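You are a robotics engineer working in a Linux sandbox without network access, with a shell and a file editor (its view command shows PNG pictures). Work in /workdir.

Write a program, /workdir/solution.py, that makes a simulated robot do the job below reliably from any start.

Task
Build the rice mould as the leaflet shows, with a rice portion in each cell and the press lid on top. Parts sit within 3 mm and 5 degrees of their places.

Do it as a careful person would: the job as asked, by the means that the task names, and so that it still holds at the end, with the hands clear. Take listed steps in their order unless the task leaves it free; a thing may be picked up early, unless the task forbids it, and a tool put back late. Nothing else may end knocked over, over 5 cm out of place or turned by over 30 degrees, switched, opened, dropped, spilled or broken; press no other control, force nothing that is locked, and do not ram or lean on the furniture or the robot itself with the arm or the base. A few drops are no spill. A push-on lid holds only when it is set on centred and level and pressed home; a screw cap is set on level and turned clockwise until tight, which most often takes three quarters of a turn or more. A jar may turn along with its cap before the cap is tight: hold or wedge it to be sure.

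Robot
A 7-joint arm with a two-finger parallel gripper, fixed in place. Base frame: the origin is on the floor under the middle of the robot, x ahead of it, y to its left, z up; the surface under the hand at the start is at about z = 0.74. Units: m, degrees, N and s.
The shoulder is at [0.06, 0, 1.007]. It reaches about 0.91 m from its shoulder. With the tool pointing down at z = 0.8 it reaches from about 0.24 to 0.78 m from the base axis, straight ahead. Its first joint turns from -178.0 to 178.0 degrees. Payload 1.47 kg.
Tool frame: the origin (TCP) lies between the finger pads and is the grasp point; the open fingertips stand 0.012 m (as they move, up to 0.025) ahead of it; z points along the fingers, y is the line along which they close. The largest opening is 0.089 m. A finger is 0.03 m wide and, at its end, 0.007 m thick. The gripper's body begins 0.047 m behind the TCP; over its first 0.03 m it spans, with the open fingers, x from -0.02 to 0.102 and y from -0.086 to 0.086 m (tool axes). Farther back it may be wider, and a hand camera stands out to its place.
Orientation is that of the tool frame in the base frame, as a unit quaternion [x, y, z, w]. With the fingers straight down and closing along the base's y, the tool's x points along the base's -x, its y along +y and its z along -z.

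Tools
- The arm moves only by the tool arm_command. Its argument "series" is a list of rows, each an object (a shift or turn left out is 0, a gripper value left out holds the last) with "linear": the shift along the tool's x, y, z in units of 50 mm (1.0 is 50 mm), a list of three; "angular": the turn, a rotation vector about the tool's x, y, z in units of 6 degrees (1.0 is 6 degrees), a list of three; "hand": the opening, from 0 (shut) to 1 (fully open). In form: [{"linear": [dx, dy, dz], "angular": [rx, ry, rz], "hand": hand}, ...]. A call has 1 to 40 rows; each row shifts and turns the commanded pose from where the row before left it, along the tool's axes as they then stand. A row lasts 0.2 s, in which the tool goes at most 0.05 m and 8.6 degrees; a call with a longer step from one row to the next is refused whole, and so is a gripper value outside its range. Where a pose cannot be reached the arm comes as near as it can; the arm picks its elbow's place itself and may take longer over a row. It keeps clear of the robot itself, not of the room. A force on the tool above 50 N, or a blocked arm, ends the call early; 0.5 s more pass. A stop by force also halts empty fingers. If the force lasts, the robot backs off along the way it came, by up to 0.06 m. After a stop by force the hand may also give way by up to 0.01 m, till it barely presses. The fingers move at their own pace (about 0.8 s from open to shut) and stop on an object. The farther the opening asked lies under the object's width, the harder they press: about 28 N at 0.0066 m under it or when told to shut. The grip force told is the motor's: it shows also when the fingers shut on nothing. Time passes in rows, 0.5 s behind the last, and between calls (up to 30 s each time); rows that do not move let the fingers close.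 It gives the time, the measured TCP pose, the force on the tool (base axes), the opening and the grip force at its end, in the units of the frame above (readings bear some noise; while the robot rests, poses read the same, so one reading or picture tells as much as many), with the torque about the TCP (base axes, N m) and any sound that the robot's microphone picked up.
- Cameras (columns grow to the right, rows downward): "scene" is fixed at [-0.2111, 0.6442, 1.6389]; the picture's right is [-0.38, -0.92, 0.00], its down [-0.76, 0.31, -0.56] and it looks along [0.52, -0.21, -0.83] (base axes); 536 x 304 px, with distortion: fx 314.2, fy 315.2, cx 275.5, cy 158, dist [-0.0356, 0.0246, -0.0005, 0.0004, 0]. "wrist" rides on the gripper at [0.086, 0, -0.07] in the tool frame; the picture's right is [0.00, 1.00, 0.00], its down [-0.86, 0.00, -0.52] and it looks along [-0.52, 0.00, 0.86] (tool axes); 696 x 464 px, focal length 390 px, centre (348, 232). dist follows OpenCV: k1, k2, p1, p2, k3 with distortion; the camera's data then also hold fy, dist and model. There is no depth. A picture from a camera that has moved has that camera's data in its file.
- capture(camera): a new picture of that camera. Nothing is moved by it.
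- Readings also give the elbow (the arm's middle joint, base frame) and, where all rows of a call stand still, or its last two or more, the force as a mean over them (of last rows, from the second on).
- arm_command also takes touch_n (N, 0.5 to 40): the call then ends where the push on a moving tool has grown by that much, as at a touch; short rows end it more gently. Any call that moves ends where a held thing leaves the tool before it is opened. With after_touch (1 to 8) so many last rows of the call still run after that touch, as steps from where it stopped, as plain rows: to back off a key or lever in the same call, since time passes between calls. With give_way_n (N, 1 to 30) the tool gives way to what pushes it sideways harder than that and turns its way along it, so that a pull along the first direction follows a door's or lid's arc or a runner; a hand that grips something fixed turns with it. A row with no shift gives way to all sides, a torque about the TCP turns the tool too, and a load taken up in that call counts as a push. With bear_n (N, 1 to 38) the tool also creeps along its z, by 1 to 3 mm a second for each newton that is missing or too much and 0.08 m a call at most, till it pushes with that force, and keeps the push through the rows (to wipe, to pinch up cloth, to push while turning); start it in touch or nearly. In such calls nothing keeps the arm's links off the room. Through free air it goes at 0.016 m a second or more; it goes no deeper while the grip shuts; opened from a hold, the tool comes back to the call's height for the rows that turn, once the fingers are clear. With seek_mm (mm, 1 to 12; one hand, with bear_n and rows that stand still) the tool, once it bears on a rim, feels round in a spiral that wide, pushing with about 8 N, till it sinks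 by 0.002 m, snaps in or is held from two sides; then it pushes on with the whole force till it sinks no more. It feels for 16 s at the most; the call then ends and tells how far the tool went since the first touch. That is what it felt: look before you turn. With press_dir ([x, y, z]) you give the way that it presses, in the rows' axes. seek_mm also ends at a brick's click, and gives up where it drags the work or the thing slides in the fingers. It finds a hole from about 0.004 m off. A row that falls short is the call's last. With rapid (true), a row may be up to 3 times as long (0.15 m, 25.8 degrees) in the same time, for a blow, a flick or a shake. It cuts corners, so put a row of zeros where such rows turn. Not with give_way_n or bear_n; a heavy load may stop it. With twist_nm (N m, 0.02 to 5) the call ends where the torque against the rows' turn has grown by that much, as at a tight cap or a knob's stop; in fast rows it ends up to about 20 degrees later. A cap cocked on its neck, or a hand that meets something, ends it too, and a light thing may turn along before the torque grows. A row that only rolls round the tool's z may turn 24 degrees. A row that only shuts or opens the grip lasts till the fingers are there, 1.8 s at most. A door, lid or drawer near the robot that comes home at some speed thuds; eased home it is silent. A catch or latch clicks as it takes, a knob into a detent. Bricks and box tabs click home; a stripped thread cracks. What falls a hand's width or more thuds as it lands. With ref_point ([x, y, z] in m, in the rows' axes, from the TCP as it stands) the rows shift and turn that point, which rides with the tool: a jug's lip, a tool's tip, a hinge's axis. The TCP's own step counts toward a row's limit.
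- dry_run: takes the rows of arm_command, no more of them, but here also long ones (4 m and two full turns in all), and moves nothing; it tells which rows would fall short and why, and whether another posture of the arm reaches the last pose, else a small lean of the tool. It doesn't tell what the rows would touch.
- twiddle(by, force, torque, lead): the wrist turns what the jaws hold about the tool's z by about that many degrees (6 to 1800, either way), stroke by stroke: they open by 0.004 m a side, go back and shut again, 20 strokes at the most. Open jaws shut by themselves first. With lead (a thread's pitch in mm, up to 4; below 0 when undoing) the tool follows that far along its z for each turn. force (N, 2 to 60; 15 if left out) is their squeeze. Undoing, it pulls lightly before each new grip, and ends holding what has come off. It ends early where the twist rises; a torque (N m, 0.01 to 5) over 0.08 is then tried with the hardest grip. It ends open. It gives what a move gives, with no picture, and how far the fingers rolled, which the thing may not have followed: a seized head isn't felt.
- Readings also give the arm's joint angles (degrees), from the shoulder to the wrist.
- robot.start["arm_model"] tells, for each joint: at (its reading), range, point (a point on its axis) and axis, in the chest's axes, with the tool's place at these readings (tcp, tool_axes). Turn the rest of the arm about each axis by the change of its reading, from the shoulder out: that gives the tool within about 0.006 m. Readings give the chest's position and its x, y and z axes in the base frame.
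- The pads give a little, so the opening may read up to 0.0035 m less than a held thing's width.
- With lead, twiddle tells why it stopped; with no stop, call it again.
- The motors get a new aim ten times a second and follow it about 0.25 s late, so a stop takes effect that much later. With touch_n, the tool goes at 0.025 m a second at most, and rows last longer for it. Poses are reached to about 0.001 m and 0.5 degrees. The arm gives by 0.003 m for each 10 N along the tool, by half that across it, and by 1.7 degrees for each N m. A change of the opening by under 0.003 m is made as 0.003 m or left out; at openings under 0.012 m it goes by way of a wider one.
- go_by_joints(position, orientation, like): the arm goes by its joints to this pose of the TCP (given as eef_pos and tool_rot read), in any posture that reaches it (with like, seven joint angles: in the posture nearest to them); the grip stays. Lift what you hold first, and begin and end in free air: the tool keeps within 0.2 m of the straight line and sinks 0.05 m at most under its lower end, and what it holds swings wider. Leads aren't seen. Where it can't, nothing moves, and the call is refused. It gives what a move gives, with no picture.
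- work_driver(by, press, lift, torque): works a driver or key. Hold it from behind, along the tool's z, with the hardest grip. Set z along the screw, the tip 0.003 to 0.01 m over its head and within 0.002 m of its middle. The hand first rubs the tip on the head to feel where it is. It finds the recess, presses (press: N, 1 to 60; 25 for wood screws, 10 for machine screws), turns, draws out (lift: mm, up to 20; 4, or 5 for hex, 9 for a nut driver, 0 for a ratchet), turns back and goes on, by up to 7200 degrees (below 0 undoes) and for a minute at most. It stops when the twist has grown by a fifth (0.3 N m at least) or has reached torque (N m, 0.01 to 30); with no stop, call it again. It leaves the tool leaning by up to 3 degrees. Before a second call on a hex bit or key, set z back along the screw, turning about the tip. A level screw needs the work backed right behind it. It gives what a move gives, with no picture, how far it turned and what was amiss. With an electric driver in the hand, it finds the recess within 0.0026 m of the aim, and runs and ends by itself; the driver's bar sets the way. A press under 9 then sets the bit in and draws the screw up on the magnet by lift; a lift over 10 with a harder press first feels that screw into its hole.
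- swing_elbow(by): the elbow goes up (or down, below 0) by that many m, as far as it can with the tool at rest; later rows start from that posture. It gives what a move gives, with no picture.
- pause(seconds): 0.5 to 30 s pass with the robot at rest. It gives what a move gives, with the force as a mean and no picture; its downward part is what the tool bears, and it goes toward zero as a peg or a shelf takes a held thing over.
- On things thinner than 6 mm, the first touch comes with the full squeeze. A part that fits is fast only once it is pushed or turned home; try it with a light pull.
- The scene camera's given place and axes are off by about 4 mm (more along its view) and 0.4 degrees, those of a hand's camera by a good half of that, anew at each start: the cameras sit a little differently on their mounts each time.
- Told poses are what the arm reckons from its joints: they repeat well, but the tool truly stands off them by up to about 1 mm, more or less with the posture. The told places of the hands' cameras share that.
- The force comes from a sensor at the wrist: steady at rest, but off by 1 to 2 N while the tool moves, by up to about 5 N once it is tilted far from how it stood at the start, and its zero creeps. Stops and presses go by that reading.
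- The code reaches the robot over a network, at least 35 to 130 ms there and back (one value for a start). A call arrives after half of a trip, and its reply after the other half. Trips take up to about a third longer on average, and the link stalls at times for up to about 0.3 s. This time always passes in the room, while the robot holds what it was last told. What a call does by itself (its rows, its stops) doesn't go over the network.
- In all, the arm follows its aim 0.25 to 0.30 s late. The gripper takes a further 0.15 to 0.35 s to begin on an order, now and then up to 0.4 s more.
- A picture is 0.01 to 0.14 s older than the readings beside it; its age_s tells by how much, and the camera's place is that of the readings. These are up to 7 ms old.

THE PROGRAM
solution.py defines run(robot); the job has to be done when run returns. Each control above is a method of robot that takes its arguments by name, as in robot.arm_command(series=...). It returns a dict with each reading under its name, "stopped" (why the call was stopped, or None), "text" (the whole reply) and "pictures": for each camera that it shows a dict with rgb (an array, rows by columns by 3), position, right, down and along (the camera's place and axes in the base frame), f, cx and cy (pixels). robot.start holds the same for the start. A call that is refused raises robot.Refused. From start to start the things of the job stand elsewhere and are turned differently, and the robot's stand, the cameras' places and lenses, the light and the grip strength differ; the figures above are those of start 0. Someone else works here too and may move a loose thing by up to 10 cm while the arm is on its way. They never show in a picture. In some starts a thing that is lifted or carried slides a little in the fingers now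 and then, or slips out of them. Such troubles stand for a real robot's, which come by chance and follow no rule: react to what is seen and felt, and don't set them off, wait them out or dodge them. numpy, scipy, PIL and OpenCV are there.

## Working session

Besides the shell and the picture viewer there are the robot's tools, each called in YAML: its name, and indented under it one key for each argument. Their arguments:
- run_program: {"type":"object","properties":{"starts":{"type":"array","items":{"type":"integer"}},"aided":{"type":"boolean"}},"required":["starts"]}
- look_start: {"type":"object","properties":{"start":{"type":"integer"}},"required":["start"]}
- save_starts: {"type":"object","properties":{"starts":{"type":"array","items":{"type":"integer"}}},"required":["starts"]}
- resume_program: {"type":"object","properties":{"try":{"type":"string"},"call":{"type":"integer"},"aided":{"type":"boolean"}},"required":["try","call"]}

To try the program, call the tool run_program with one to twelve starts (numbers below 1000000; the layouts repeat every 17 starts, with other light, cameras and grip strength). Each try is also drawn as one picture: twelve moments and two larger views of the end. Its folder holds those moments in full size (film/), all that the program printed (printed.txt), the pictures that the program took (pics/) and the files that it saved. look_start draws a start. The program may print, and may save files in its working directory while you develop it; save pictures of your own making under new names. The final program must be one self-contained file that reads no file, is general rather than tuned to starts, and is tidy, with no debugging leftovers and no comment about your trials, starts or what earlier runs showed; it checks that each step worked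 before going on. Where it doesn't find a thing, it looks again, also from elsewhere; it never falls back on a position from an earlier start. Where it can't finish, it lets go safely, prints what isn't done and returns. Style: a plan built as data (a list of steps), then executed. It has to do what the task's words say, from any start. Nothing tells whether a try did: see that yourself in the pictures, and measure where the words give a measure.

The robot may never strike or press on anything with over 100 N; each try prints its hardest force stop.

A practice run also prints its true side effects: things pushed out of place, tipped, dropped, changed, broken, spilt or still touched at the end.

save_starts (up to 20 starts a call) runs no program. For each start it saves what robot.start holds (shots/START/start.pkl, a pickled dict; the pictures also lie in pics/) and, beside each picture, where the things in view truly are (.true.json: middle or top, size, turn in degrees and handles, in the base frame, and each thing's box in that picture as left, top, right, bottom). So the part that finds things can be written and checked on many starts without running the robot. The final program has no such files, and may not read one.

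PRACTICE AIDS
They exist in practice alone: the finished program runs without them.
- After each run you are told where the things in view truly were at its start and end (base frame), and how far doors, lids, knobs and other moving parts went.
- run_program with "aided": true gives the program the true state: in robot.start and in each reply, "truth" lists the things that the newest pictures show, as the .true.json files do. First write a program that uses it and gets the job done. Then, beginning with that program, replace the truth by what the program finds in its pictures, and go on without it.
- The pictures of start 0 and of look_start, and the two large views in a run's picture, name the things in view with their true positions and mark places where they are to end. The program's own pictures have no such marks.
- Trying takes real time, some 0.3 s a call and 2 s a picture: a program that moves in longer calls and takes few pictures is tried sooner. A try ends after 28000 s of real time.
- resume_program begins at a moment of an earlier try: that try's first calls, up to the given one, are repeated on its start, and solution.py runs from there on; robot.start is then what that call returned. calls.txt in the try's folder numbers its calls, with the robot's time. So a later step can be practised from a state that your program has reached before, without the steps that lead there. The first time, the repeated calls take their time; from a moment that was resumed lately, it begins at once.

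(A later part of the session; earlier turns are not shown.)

run_program:
  starts: [112,113,114,115,116,117,118,119,120,121,122,123]

```text
start 112: the program ran to its end; ended at 565 s after 384 calls; force stops 0; side effects: none; picture: runs/032_start112/film.png
truly, at the start (base frame, m): mould base middle [0.526, -0.09, 0.753], turned -50.0 degrees; slotted wall middle [0.766, 0.162, 0.765], turned -93.0 degrees; slotted wall middle [0.718, 0.193, 0.765], turned 88.0 degrees; divider middle [0.512, 0.285, 0.772], turned -61.0 degrees; divider middle [0.53, 0.253, 0.772], turned -61.0 degrees; divider middle [0.548, 0.222, 0.772], turned -61.0 degrees; divider middle [0.565, 0.19, 0.772], turned -61.0 degrees; divider middle [0.583, 0.159, 0.772], turned -61.0 degrees; divider middle [0.601, 0.128, 0.772], turned -61.0 degrees; rice portion middle [0.555, -0.38, 0.76], turned -74.0 degrees; rice portion middle [0.575, -0.448, 0.76], turned -74.0 degrees; rice portion middle [0.594, -0.515, 0.76], turned -74.0 degrees; rice portion middle [0.644, -0.391, 0.76], turned -74.0 degrees; rice portion middle [0.663, -0.458, 0.76], turned -74.0 degrees; press lid middle [0.815, -0.126, 0.764], turned -101.0 degrees
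truly, at the end (base frame, m): mould base middle [0.526, -0.09, 0.753], turned -50.0 degrees; slotted wall middle [0.5, -0.113, 0.781], turned -50.0 degrees; slotted wall middle [0.553, -0.069, 0.781], turned -50.0 degrees; divider middle [0.452, -0.002, 0.786], turned -50.0 degrees; press lid middle [0.526, -0.09, 0.824], turned 130.0 degrees; divider rack middle [0.556, 0.206, 0.751], turned -61.0 degrees; red tray middle [0.614, -0.436, 0.745], turned -74.0 degrees
wall 2: a move was stopped: stopped in row 4: the held thing left the tool; the commanded pose is now the measured one
rice portion 2: a move was stopped: stopped in row 1: the held thing left the tool; the commanded pose is now the measured one

start 113: the program ran to its end; ended at 569 s after 364 calls; force stops 0; side effects: none; picture: runs/032_start113/film.png
truly, at the start (base frame, m): mould base middle [0.487, -0.025, 0.753], turned -175.0 degrees; slotted wall middle [0.708, 0.245, 0.765], turned -85.0 degrees; slotted wall middle [0.654, 0.198, 0.765], turned 85.0 degrees; divider middle [0.554, 0.3, 0.772], turned -107.0 degrees; divider middle [0.544, 0.266, 0.772], turned -107.0 degrees; divider middle [0.533, 0.231, 0.772], turned -107.0 degrees; divider middle [0.523, 0.197, 0.772], turned -107.0 degrees; divider middle [0.513, 0.162, 0.772], turned -107.0 degrees; divider middle [0.503, 0.128, 0.772], turned -107.0 degrees; rice portion middle [0.588, -0.328, 0.76], turned -92.0 degrees; rice portion middle [0.586, -0.398, 0.76], turned -92.0 degrees; rice portion middle [0.584, -0.468, 0.76], turned -92.0 degrees; rice portion middle [0.669, -0.365, 0.76], turned -92.0 degrees; rice portion middle [0.667, -0.435, 0.76], turned -92.0 degrees; press lid middle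 [0.751, -0.095, 0.764], turned -111.0 degrees; red tray middle [0.627, -0.399, 0.745], turned -92.0 degrees
truly, at the end (base frame, m): mould base middle [0.487, -0.025, 0.753], turned -175.0 degrees; slotted wall middle [0.49, -0.059, 0.781], turned -175.0 degrees; slotted wall middle [0.484, 0.01, 0.781], turned 5.0 degrees; press lid middle [0.488, -0.025, 0.824], turned -175.0 degrees; divider rack middle [0.527, 0.212, 0.751], turned -106.0 degrees; red tray middle [0.627, -0.399, 0.745], turned -92.0 degrees
divider 5: a move was stopped: stopped in row 2: the held thing left the tool; the commanded pose is now the measured one

start 114: the program ran to its end; ended at 444 s after 314 calls; force stops 0; side effects: none; picture: runs/032_start114/film.png
truly, at the start (base frame, m): mould base middle [0.513, 0.063, 0.753], turned -95.0 degrees; slotted wall middle [0.637, 0.331, 0.765], turned -97.0 degrees; slotted wall middle [0.585, 0.365, 0.765], turned 90.0 degrees; divider middle [0.396, 0.43, 0.772], turned -57.0 degrees; divider middle [0.416, 0.4, 0.772], turned -57.0 degrees; divider middle [0.436, 0.37, 0.772], turned -57.0 degrees; divider middle [0.456, 0.34, 0.772], turned -57.0 degrees; divider middle [0.476, 0.31, 0.772], turned -57.0 degrees; divider middle [0.495, 0.28, 0.772], turned -57.0 degrees; rice portion middle [0.463, -0.183, 0.76], turned -83.0 degrees; rice portion middle [0.472, -0.252, 0.76], turned -83.0 degrees; rice portion middle [0.481, -0.322, 0.76], turned -83.0 degrees; rice portion middle [0.548, -0.207, 0.76], turned -83.0 degrees; rice portion middle [0.557, -0.276, 0.76], turned -83.0 degrees; press lid middle [0.71, -0.03, 0.764], turned 90.0 degrees; red tray middle [0.512, -0.247, 0.745], turned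 -83.0 degrees
truly, at the end (base frame, m): mould base middle [0.513, 0.063, 0.753], turned -95.0 degrees; slotted wall middle [0.547, 0.06, 0.781], turned -95.0 degrees; slotted wall middle [0.478, 0.065, 0.781], turned 85.0 degrees; press lid middle [0.513, 0.063, 0.824], turned -95.0 degrees; mould leaflet middle [0.877, 0.087, 0.873], turned -89.0 degrees; divider rack middle [0.446, 0.355, 0.751], turned -57.0 degrees; red tray middle [0.512, -0.247, 0.745], turned -83.0 degrees

start 115: the program ran to its end; ended at 442 s after 314 calls; force stops 0; side effects: none; picture: runs/032_start115/film.png
truly, at the start (base frame, m): mould base middle [0.585, 0.058, 0.753], turned -92.0 degrees; slotted wall middle [0.738, 0.395, 0.765], turned -61.0 degrees; slotted wall middle [0.627, 0.375, 0.765], turned 85.0 degrees; divider middle [0.512, 0.432, 0.772], turned -79.0 degrees; divider middle [0.518, 0.396, 0.772], turned -79.0 degrees; divider middle [0.525, 0.361, 0.772], turned -79.0 degrees; divider middle [0.532, 0.325, 0.772], turned -79.0 degrees; divider middle [0.538, 0.29, 0.772], turned -79.0 degrees; divider middle [0.545, 0.255, 0.772], turned -79.0 degrees; rice portion middle [0.494, -0.222, 0.76], turned -81.0 degrees; rice portion middle [0.505, -0.291, 0.76], turned -81.0 degrees; rice portion middle [0.515, -0.36, 0.76], turned -81.0 degrees; rice portion middle [0.581, -0.244, 0.76], turned -81.0 degrees; rice portion middle [0.591, -0.313, 0.76], turned -81.0 degrees; press lid middle [0.739, 0.005, 0.764], turned -100.0 degrees; red tray middle [0.545, -0.285, 0.745], turned -81.0 degrees
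truly, at the end (base frame, m): mould base middle [0.585, 0.058, 0.753], turned -92.0 degrees; slotted wall middle [0.619, 0.056, 0.781], turned -92.0 degrees; slotted wall middle [0.55, 0.059, 0.781], turned 88.0 degrees; divider middle [0.59, 0.173, 0.786], turned -92.0 degrees; press lid middle [0.585, 0.058, 0.824], turned -92.0 degrees; divider rack middle [0.528, 0.343, 0.751], turned -80.0 degrees; mould leaflet middle [0.979, 0.006, 0.873], turned -90.0 degrees; red tray middle [0.545, -0.285, 0.745], turned -81.0 degrees

start 116: the program ran to its end; ended at 435 s after 313 calls; force stops 0; side effects: none; picture: runs/032_start116/film.png
truly, at the start (base frame, m): mould base middle [0.6, -0.054, 0.753], turned -79.0 degrees; slotted wall middle [0.741, 0.18, 0.765], turned -98.0 degrees; slotted wall middle [0.636, 0.293, 0.765], turned 86.0 degrees; divider middle [0.538, 0.347, 0.772], turned -87.0 degrees; divider middle [0.54, 0.311, 0.772], turned -87.0 degrees; divider middle [0.542, 0.275, 0.772], turned -87.0 degrees; divider middle [0.544, 0.239, 0.772], turned -87.0 degrees; divider middle [0.546, 0.203, 0.772], turned -87.0 degrees; divider middle [0.548, 0.167, 0.772], turned -87.0 degrees; rice portion middle [0.551, -0.314, 0.76], turned -93.0 degrees; rice portion middle [0.548, -0.384, 0.76], turned -93.0 degrees; rice portion middle [0.544, -0.454, 0.76], turned -93.0 degrees; rice portion middle [0.631, -0.353, 0.76], turned -93.0 degrees; rice portion middle [0.628, -0.422, 0.76], turned -93.0 degrees; press lid middle [0.758, -0.096, 0.764], turned -93.0 degrees; red tray middle [0.589, -0.386, 0.745], turned -93.0 degrees
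truly, at the end (base frame, m): mould base middle [0.6, -0.054, 0.753], turned -79.0 degrees; slotted wall middle [0.566, -0.061, 0.781], turned 101.0 degrees; slotted wall middle [0.634, -0.048, 0.781], turned -79.0 degrees; divider middle [0.577, 0.059, 0.786], turned -79.0 degrees; press lid middle [0.6, -0.054, 0.824], turned -79.0 degrees; mould leaflet middle [0.975, -0.021, 0.873], turned -96.0 degrees; divider rack middle [0.543, 0.257, 0.751], turned -87.0 degrees; red tray middle [0.589, -0.386, 0.745], turned -93.0 degrees

start 117: the program ran to its end; ended at 483 s after 324 calls; force stops 0; side effects: none; picture: runs/032_start117/film.png
truly, at the start (base frame, m): mould base middle [0.593, -0.049, 0.753], turned -79.0 degrees; slotted wall middle [0.807, 0.28, 0.765], turned -97.0 degrees; slotted wall middle [0.667, 0.279, 0.765], turned 91.0 degrees; divider middle [0.582, 0.366, 0.772], turned -102.0 degrees; divider middle [0.575, 0.33, 0.772], turned -102.0 degrees; divider middle [0.568, 0.295, 0.772], turned -102.0 degrees; divider middle [0.56, 0.26, 0.772], turned -102.0 degrees; divider middle [0.553, 0.225, 0.772], turned -102.0 degrees; divider middle [0.546, 0.189, 0.772], turned -102.0 degrees; rice portion middle [0.494, -0.324, 0.76], turned -78.0 degrees; rice portion middle [0.509, -0.392, 0.76], turned -78.0 degrees; rice portion middle [0.524, -0.461, 0.76], turned -78.0 degrees; rice portion middle [0.581, -0.34, 0.76], turned -78.0 degrees; rice portion middle [0.596, -0.409, 0.76], turned -78.0 degrees; press lid middle [0.779, -0.017, 0.764], turned 77.0 degrees; red tray middle [0.549, -0.384, 0.745], turned -78.0 degrees
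truly, at the end (base frame, m): mould base middle [0.593, -0.049, 0.753], turned -79.0 degrees; slotted wall middle [0.56, -0.057, 0.781], turned 101.0 degrees; slotted wall middle [0.627, -0.043, 0.781], turned -79.0 degrees; press lid middle [0.594, -0.049, 0.824], turned 101.0 degrees; divider rack middle [0.564, 0.277, 0.751], turned -102.0 degrees; red tray middle [0.549, -0.384, 0.745], turned -78.0 degrees; mould leaflet middle [1.01, 0.065, 0.873], turned -83.0 degrees
rice portion 5: the fingers met something on their way to the rice

start 118: the program ran to its end; ended at 451 s after 323 calls; force stops 0; side effects: none; picture: runs/032_start118/film.png
truly, at the start (base frame, m): mould base middle [0.499, -0.044, 0.753], turned 49.0 degrees; slotted wall middle [0.722, 0.261, 0.765], turned -96.0 degrees; slotted wall middle [0.614, 0.292, 0.765], turned 103.0 degrees; divider middle [0.478, 0.347, 0.772], turned -96.0 degrees; divider middle [0.474, 0.312, 0.772], turned -96.0 degrees; divider middle [0.47, 0.276, 0.772], turned -96.0 degrees; divider middle [0.466, 0.24, 0.772], turned -96.0 degrees; divider middle [0.462, 0.204, 0.772], turned -96.0 degrees; divider middle [0.459, 0.168, 0.772], turned -96.0 degrees; rice portion middle [0.543, -0.3, 0.76], turned -105.0 degrees; rice portion middle [0.525, -0.367, 0.76], turned -105.0 degrees; rice portion middle [0.507, -0.435, 0.76], turned -105.0 degrees; rice portion middle [0.613, -0.355, 0.76], turned -105.0 degrees; rice portion middle [0.595, -0.422, 0.76], turned -105.0 degrees; press lid middle [0.766, -0.161, 0.764], turned 96.0 degrees
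truly, at the end (base frame, m): mould base middle [0.499, -0.044, 0.753], turned 49.0 degrees; slotted wall middle [0.525, -0.067, 0.781], turned -131.0 degrees; slotted wall middle [0.473, -0.021, 0.781], turned 49.0 degrees; divider middle [0.423, -0.131, 0.786], turned -131.0 degrees; press lid middle [0.499, -0.044, 0.824], turned 49.0 degrees; red tray middle [0.565, -0.378, 0.745], turned -105.0 degrees; divider rack middle [0.468, 0.257, 0.751], turned -96.0 degrees

start 119: the program ran to its end; ended at 460 s after 314 calls; force stops 0; side effects: none; picture: runs/032_start119/film.png
truly, at the start (base frame, m): mould base middle [0.353, 0.315, 0.753], turned -56.0 degrees; slotted wall middle [0.33, 0.713, 0.765], turned -55.0 degrees; slotted wall middle [0.261, 0.631, 0.765], turned 149.0 degrees; divider middle [0.121, 0.64, 0.772], turned -46.0 degrees; divider middle [0.146, 0.614, 0.772], turned -46.0 degrees; divider middle [0.171, 0.588, 0.772], turned -46.0 degrees; divider middle [0.196, 0.562, 0.772], turned -46.0 degrees; divider middle [0.221, 0.536, 0.772], turned -46.0 degrees; divider middle [0.246, 0.51, 0.772], turned -46.0 degrees; rice portion middle [0.645, 0.139, 0.76], turned -18.0 degrees; rice portion middle [0.711, 0.117, 0.76], turned -18.0 degrees; rice portion middle [0.778, 0.096, 0.76], turned -18.0 degrees; rice portion middle [0.703, 0.206, 0.76], turned -18.0 degrees; rice portion middle [0.77, 0.185, 0.76], turned -18.0 degrees; press lid middle [0.536, 0.483, 0.764], turned 118.0 degrees
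truly, at the end (base frame, m): mould base middle [0.353, 0.315, 0.753], turned -56.0 degrees; slotted wall middle [0.381, 0.334, 0.781], turned -56.0 degrees; slotted wall middle [0.324, 0.295, 0.781], turned 124.0 degrees; divider middle [0.288, 0.411, 0.786], turned -56.0 degrees; press lid middle [0.353, 0.315, 0.824], turned 124.0 degrees; divider rack middle [0.185, 0.573, 0.751], turned -46.0 degrees

start 120: the program ran to its end; ended at 458 s after 316 calls; force stops 0; side effects: none; picture: runs/032_start120/film.png
truly, at the start (base frame, m): mould base middle [0.38, 0.035, 0.753], turned -142.0 degrees; slotted wall middle [0.673, 0.37, 0.765], turned -74.0 degrees; slotted wall middle [0.585, 0.39, 0.765], turned 95.0 degrees; divider middle [0.407, 0.403, 0.772], turned -84.0 degrees; divider middle [0.411, 0.367, 0.772], turned -84.0 degrees; divider middle [0.415, 0.332, 0.772], turned -84.0 degrees; divider middle [0.419, 0.296, 0.772], turned -84.0 degrees; divider middle [0.423, 0.26, 0.772], turned -84.0 degrees; divider middle [0.427, 0.224, 0.772], turned -84.0 degrees; rice portion middle [0.587, -0.19, 0.76], turned -124.0 degrees; rice portion middle [0.547, -0.248, 0.76], turned -124.0 degrees; rice portion middle [0.508, -0.305, 0.76], turned -124.0 degrees; rice portion middle [0.635, -0.265, 0.76], turned -124.0 degrees; rice portion middle [0.596, -0.322, 0.76], turned -124.0 degrees; press lid middle [0.628, 0.047, 0.764], turned -104.0 degrees; divider rack middle [0.417, 0.314, 0.751], turned -84.0 degrees
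truly, at the end (base frame, m): mould base middle [0.38, 0.035, 0.753], turned -142.0 degrees; slotted wall middle [0.401, 0.008, 0.781], turned -142.0 degrees; slotted wall middle [0.358, 0.062, 0.781], turned 38.0 degrees; divider middle [0.29, -0.036, 0.786], turned -142.0 degrees; press lid middle [0.38, 0.035, 0.824], turned -142.0 degrees; divider rack middle [0.417, 0.312, 0.751], turned -84.0 degrees; red tray middle [0.581, -0.271, 0.745], turned -124.0 degrees

start 121: the program ran to its end; ended at 443 s after 314 calls; force stops 0; side effects: none; picture: runs/032_start121/film.png
truly, at the start (base frame, m): mould base middle [0.534, -0.006, 0.753], turned -73.0 degrees; slotted wall middle [0.775, 0.32, 0.765], turned -91.0 degrees; slotted wall middle [0.66, 0.345, 0.765], turned 85.0 degrees; divider middle [0.561, 0.385, 0.772], turned -101.0 degrees; divider middle [0.554, 0.35, 0.772], turned -101.0 degrees; divider middle [0.547, 0.315, 0.772], turned -101.0 degrees; divider middle [0.54, 0.279, 0.772], turned -101.0 degrees; divider middle [0.533, 0.244, 0.772], turned -101.0 degrees; divider middle [0.526, 0.209, 0.772], turned -101.0 degrees; rice portion middle [0.538, -0.263, 0.76], turned -114.0 degrees; rice portion middle [0.51, -0.327, 0.76], turned -114.0 degrees; rice portion middle [0.481, -0.391, 0.76], turned -114.0 degrees; rice portion middle [0.599, -0.328, 0.76], turned -114.0 degrees; rice portion middle [0.57, -0.392, 0.76], turned -114.0 degrees; press lid middle [0.75, 0.013, 0.764], turned -103.0 degrees; divider rack middle [0.543, 0.297, 0.751], turned -101.0 degrees
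truly, at the end (base frame, m): mould base middle [0.534, -0.006, 0.753], turned -73.0 degrees; slotted wall middle [0.501, -0.016, 0.781], turned 107.0 degrees; slotted wall middle [0.567, 0.004, 0.781], turned -73.0 degrees; press lid middle [0.534, -0.006, 0.824], turned 107.0 degrees; divider rack middle [0.543, 0.295, 0.751], turned -101.0 degrees; red tray middle [0.547, -0.344, 0.745], turned -114.0 degrees; mould leaflet middle [0.965, 0.108, 0.873], turned -93.0 degrees

start 122: the program ran to its end; ended at 457 s after 319 calls; force stops 0; side effects: none; picture: runs/032_start122/film.png
truly, at the start (base frame, m): mould base middle [0.493, -0.064, 0.753], turned 10.0 degrees; slotted wall middle [0.716, 0.339, 0.765], turned -90.0 degrees; slotted wall middle [0.615, 0.339, 0.765], turned 74.0 degrees; divider middle [0.457, 0.39, 0.772], turned -77.0 degrees; divider middle [0.466, 0.355, 0.772], turned -77.0 degrees; divider middle [0.474, 0.32, 0.772], turned -77.0 degrees; divider middle [0.482, 0.285, 0.772], turned -77.0 degrees; divider middle [0.491, 0.25, 0.772], turned -77.0 degrees; divider middle [0.499, 0.215, 0.772], turned -77.0 degrees; rice portion middle [0.537, -0.236, 0.76], turned -91.0 degrees; rice portion middle [0.536, -0.306, 0.76], turned -91.0 degrees; rice portion middle [0.535, -0.376, 0.76], turned -91.0 degrees; rice portion middle [0.618, -0.272, 0.76], turned -91.0 degrees; rice portion middle [0.617, -0.342, 0.76], turned -91.0 degrees; press lid middle [0.585, 0.105, 0.764], turned -10.0 degrees; red tray middle [0.577, -0.307, 0.745], turned -91.0 degrees
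truly, at the end (base frame, m): mould base middle [0.493, -0.064, 0.753], turned 10.0 degrees; slotted wall middle [0.499, -0.098, 0.781], turned -170.0 degrees; slotted wall middle [0.487, -0.03, 0.781], turned 10.0 degrees; divider middle [0.38, -0.084, 0.786], turned -170.0 degrees; press lid middle [0.493, -0.065, 0.824], turned 10.0 degrees; red tray middle [0.577, -0.307, 0.745], turned -91.0 degrees

start 123: the program ran to its end; ended at 463 s after 317 calls; force stops 0; side effects: none; picture: runs/032_start123/film.png
truly, at the start (base frame, m): mould base middle [0.433, 0.116, 0.753], turned 175.0 degrees; slotted wall middle [0.683, 0.365, 0.765], turned -113.0 degrees; slotted wall middle [0.575, 0.341, 0.765], turned 91.0 degrees; divider middle [0.495, 0.478, 0.772], turned -109.0 degrees; divider middle [0.483, 0.444, 0.772], turned -109.0 degrees; divider middle [0.471, 0.41, 0.772], turned -109.0 degrees; divider middle [0.46, 0.376, 0.772], turned -109.0 degrees; divider middle [0.448, 0.342, 0.772], turned -109.0 degrees; divider middle [0.436, 0.308, 0.772], turned -109.0 degrees; rice portion middle [0.538, -0.165, 0.76], turned -86.0 degrees; rice portion middle [0.543, -0.234, 0.76], turned -86.0 degrees; rice portion middle [0.548, -0.304, 0.76], turned -86.0 degrees; rice portion middle [0.622, -0.193, 0.76], turned -86.0 degrees; rice portion middle [0.627, -0.263, 0.76], turned -86.0 degrees; press lid middle [0.682, 0.059, 0.764], turned -79.0 degrees; divider rack middle [0.466, 0.393, 0.751], turned -109.0 degrees
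truly, at the end (base frame, m): mould base middle [0.433, 0.116, 0.753], turned 175.0 degrees; slotted wall middle [0.43, 0.082, 0.781], turned 175.0 degrees; slotted wall middle [0.436, 0.15, 0.781], turned -5.0 degrees; press lid middle [0.433, 0.116, 0.824], turned -5.0 degrees; divider rack middle [0.465, 0.393, 0.751], turned -109.0 degrees
```

```bash
cd /workdir && ls runs/032_start112 runs/032_start112/pics | head -80; cat mont.py; for s in 112 113 117; do echo $s; cat runs/032_start$s/printed.txt; done
```

```text
runs/032_start112:
calls.txt
film
film.png
pics
printed.txt
solution.py

runs/032_start112/pics:
000_scene.json
000_scene.png
000_wrist.json
000_wrist.png
003_wrist.json
003_wrist.png
007_wrist.json
007_wrist.png
011_wrist.json
011_wrist.png
015_wrist.json
015_wrist.png
018_wrist.json
018_wrist.png
022_wrist.json
022_wrist.png
025_wrist.json
025_wrist.png
030_wrist.json
030_wrist.png
041_wrist.json
041_wrist.png
045_wrist.json
045_wrist.png
052_wrist.json
052_wrist.png
058_wrist.json
058_wrist.png
071_wrist.json
071_wrist.png
076_wrist.json
076_wrist.png
082_wrist.json
082_wrist.png
088_wrist.json
088_wrist.png
094_wrist.json
094_wrist.png
104_wrist.json
104_wrist.png
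117_wrist.json
117_wrist.png
128_wrist.json
128_wrist.png
134_wrist.json
134_wrist.png
144_wrist.json
144_wrist.png
150_wrist.json
150_wrist.png
160_wrist.json
160_wrist.png
167_wrist.json
167_wrist.png
172_wrist.json
172_wrist.png
182_wrist.json
182_wrist.png
189_wrist.json
189_wrist.png
194_wrist.json
194_wrist.png
204_wrist.json
204_wrist.png
211_wrist.json
211_wrist.png
216_wrist.json
216_wrist.png
226_wrist.json
226_wrist.png
236_wrist.json
import sys,cv2,numpy as np
out=sys.argv[1]; cols=int(sys.argv[2]); sc=float(sys.argv[3]); fs=sys.argv[4:]
ims=[]
for f in fs:
    im=cv2.imread(f); im=cv2.resize(im,None,fx=sc,fy=sc,interpolation=cv2.INTER_CUBIC if sc>1 else cv2.INTER_AREA)
    cv2.putText(im,'/'.join(f.split('/')[-3::2]),(4,14),0,0.45,(0,255,255),1); ims.append(im)
H=max(i.shape[0] for i in ims);W=max(i.shape[1] for i in ims)
ims=[cv2.copyMakeBorder(i,0,H-i.shape[0],0,W-i.shape[1],0) for i in ims]
while len(ims)%cols: ims.append(ims[0]*0)
cv2.imwrite(out,np.vstack([np.hstack(ims[i:i+cols]) for i in range(0,len(ims),cols)]))
112
wall 2: a move was stopped: stopped in row 4: the held thing left the tool; the commanded pose is now the measured one
rice portion 2: a move was stopped: stopped in row 1: the held thing left the tool; the commanded pose is now the measured one
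113
divider 5: a move was stopped: stopped in row 2: the held thing left the tool; the commanded pose is now the measured one
117
rice portion 5: the fingers met something on their way to the rice
```

```bash
cd /workdir && A=""; B=""; for s in $(seq 112 123); do A="$A $(ls runs/032_start$s/pics/*_wrist.png | tail -2 | head -1)"; B="$B $(ls runs/032_start$s/pics/*_wrist.png | tail -4 | head -1)"; done; python mont.py m_a.png 3 0.75 $A; python mont.py m_b.png 3 0.75 $B
```

```text
(no output)
```

View /workdir/m_a.png

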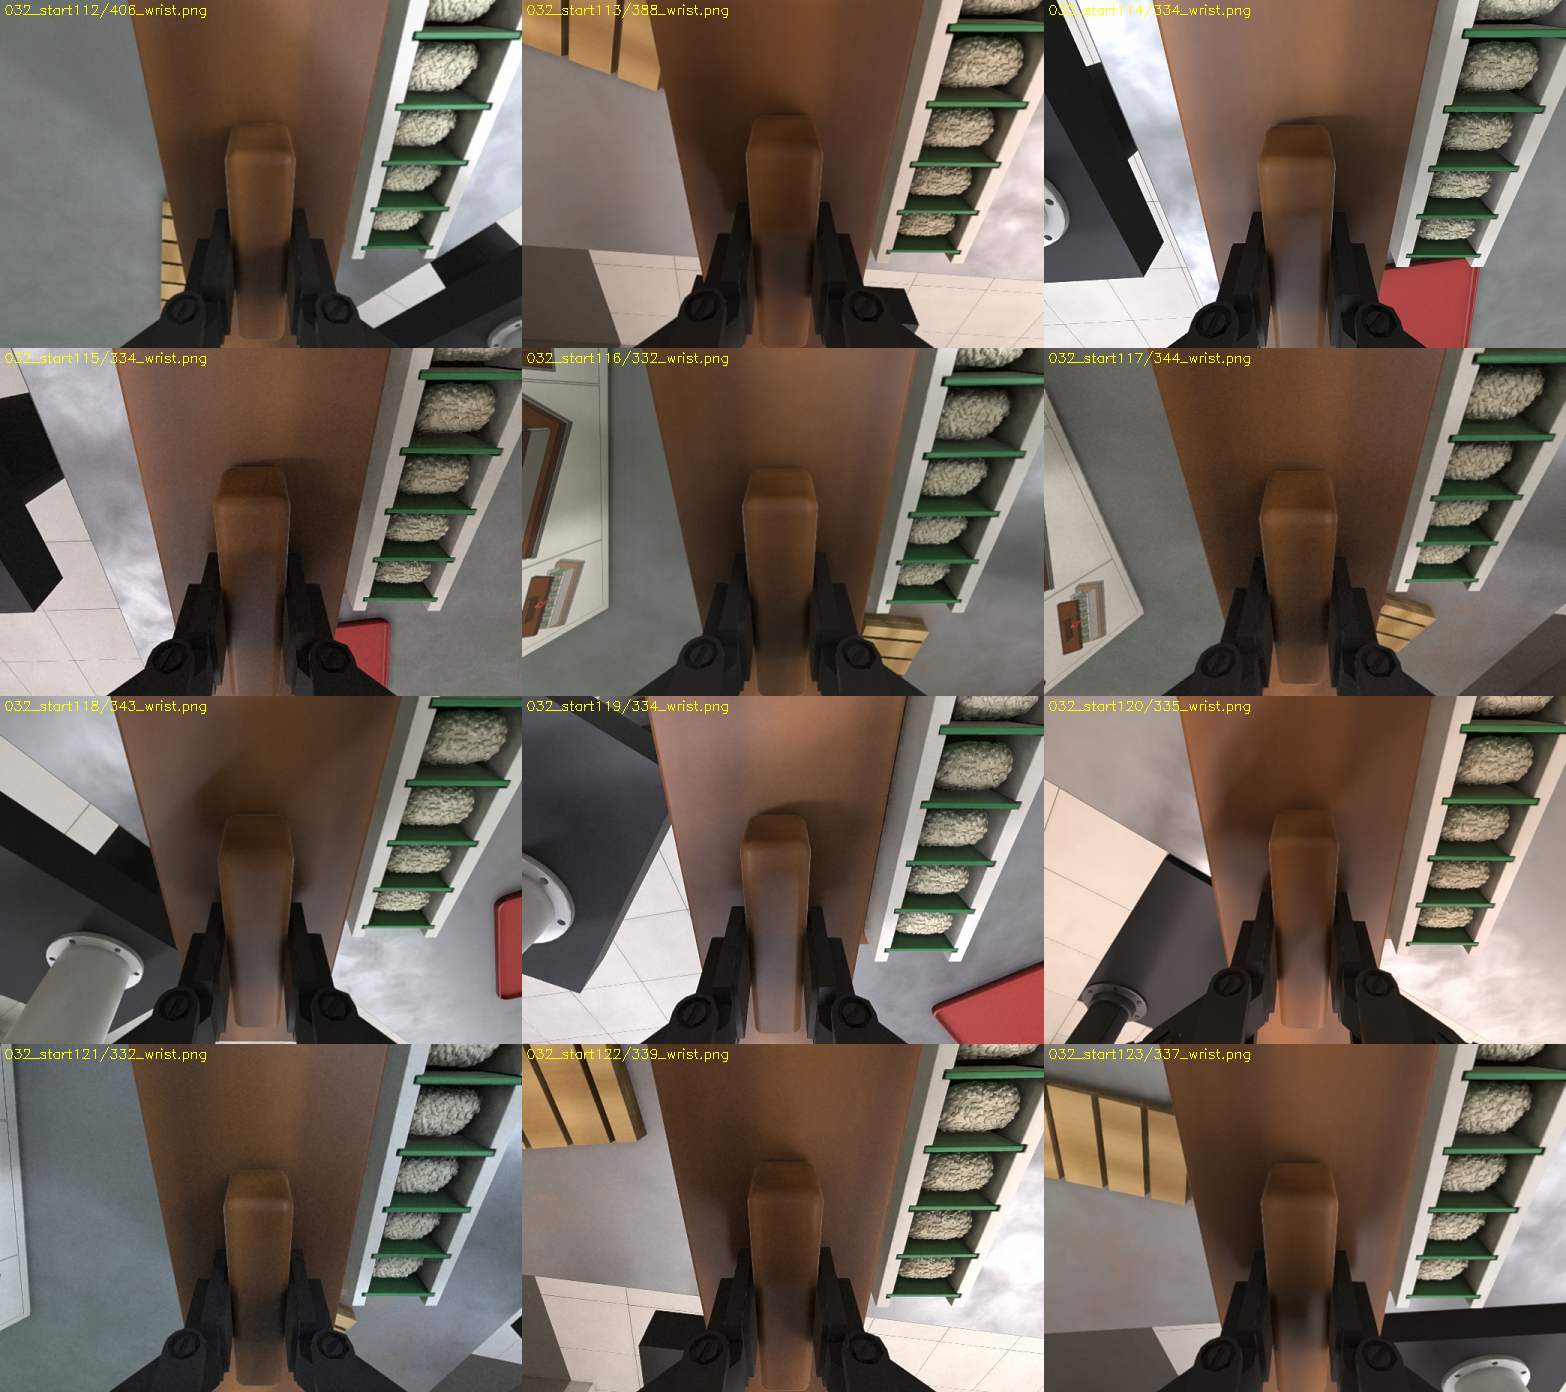

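View /workdir/m_b.png

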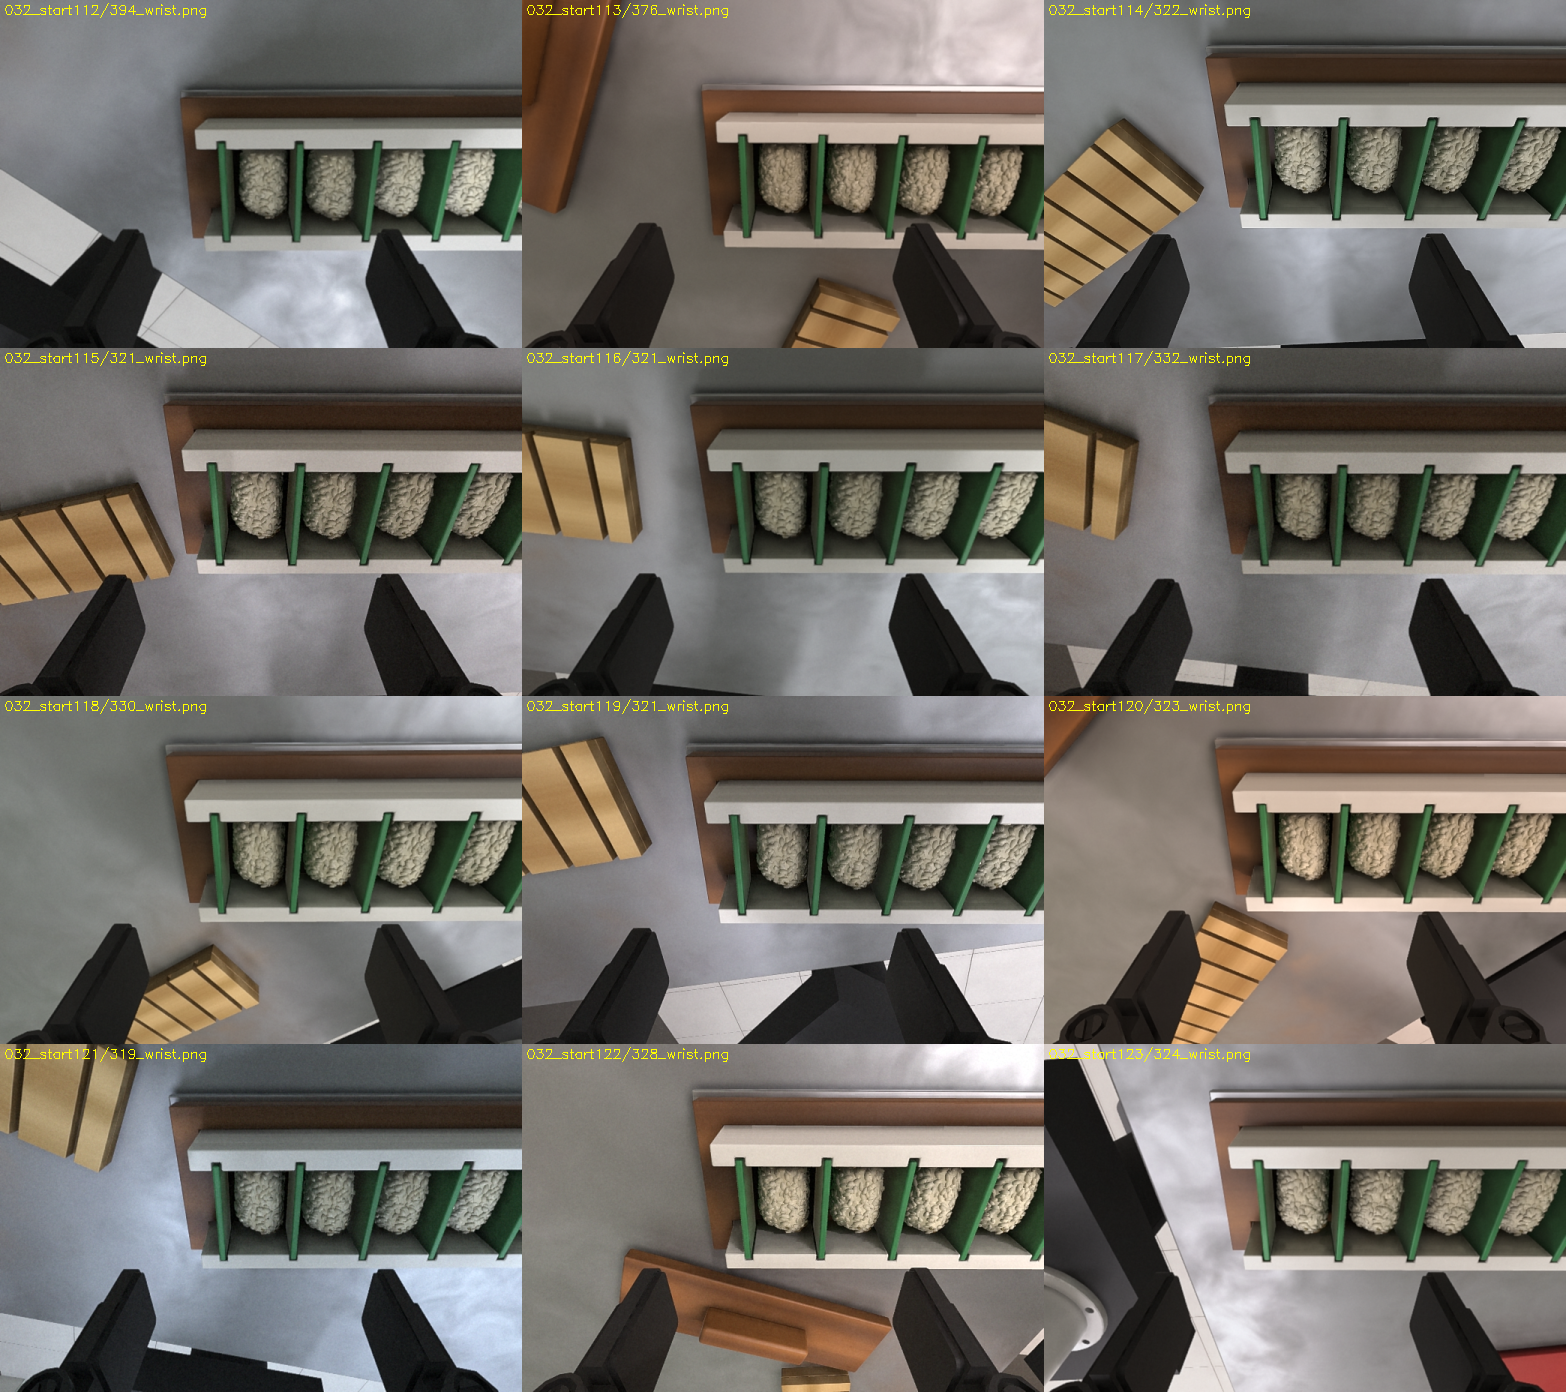

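```bash
cd /workdir && sed -n 295,335p runs/032_start117/calls.txt | cut -c1-260; ls runs/032_start117/pics/*_wrist.png | tail -12
```

```text
295 431.7 s arm_command
296 432.9 s pause
297 433.0 s capture
298 435.1 s arm_command
299 437.4 s arm_command
300 438.9 s arm_command
301 439.8 s arm_command
302 442.0 s arm_command
303 443.1 s pause
304 443.3 s capture
305 445.8 s arm_command
306 449.3 s arm_command
307 451.5 s arm_command
308 452.8 s arm_command
309 454.7 s arm_command
310 456.1 s arm_command
311 458.6 s arm_command
312 460.0 s arm_command
313 463.5 s arm_command
314 465.4 s arm_command
315 469.5 s arm_command
316 471.4 s arm_command
317 472.9 s arm_command
318 474.2 s arm_command
319 475.3 s arm_command
320 477.8 s arm_command
321 480.3 s go_by_joints
322 481.4 s pause
323 481.6 s capture
324 482.5 s arm_command
runs/032_start117/pics/280_wrist.png
runs/032_start117/pics/285_wrist.png
runs/032_start117/pics/294_wrist.png
runs/032_start117/pics/301_wrist.png
runs/032_start117/pics/305_wrist.png
runs/032_start117/pics/312_wrist.png
runs/032_start117/pics/317_wrist.png
runs/032_start117/pics/326_wrist.png
runs/032_start117/pics/332_wrist.png
runs/032_start117/pics/337_wrist.png
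runs/032_start117/pics/344_wrist.png
runs/032_start117/pics/365_wrist.png
```

```bash
cd /workdir && P=runs/032_start117/pics; python mont.py m_a.png 3 0.75 $P/294_wrist.png $P/301_wrist.png $P/305_wrist.png $P/312_wrist.png $P/317_wrist.png $P/326_wrist.png; sed -n 268,296p runs/032_start117/calls.txt | cut -c1-200
```

```text
268 391.1 s arm_command
269 393.8 s arm_command
270 395.4 s arm_command
271 397.5 s arm_command
272 399.4 s go_by_joints
273 400.6 s pause
274 400.7 s capture
275 402.8 s go_by_joints
276 404.7 s arm_command
277 405.8 s pause
278 405.9 s capture
279 407.2 s arm_command
280 409.7 s arm_command
281 411.8 s arm_command
282 412.8 s arm_command
283 414.5 s arm_command
284 417.1 s go_by_joints
285 418.0 s arm_command
286 419.1 s pause
287 419.2 s capture
288 420.2 s arm_command
289 422.1 s arm_command
290 423.4 s arm_command
291 424.5 s arm_command
292 427.0 s arm_command
293 427.1 s capture
294 430.1 s go_by_joints
295 431.7 s arm_command
296 432.9 s pause
```

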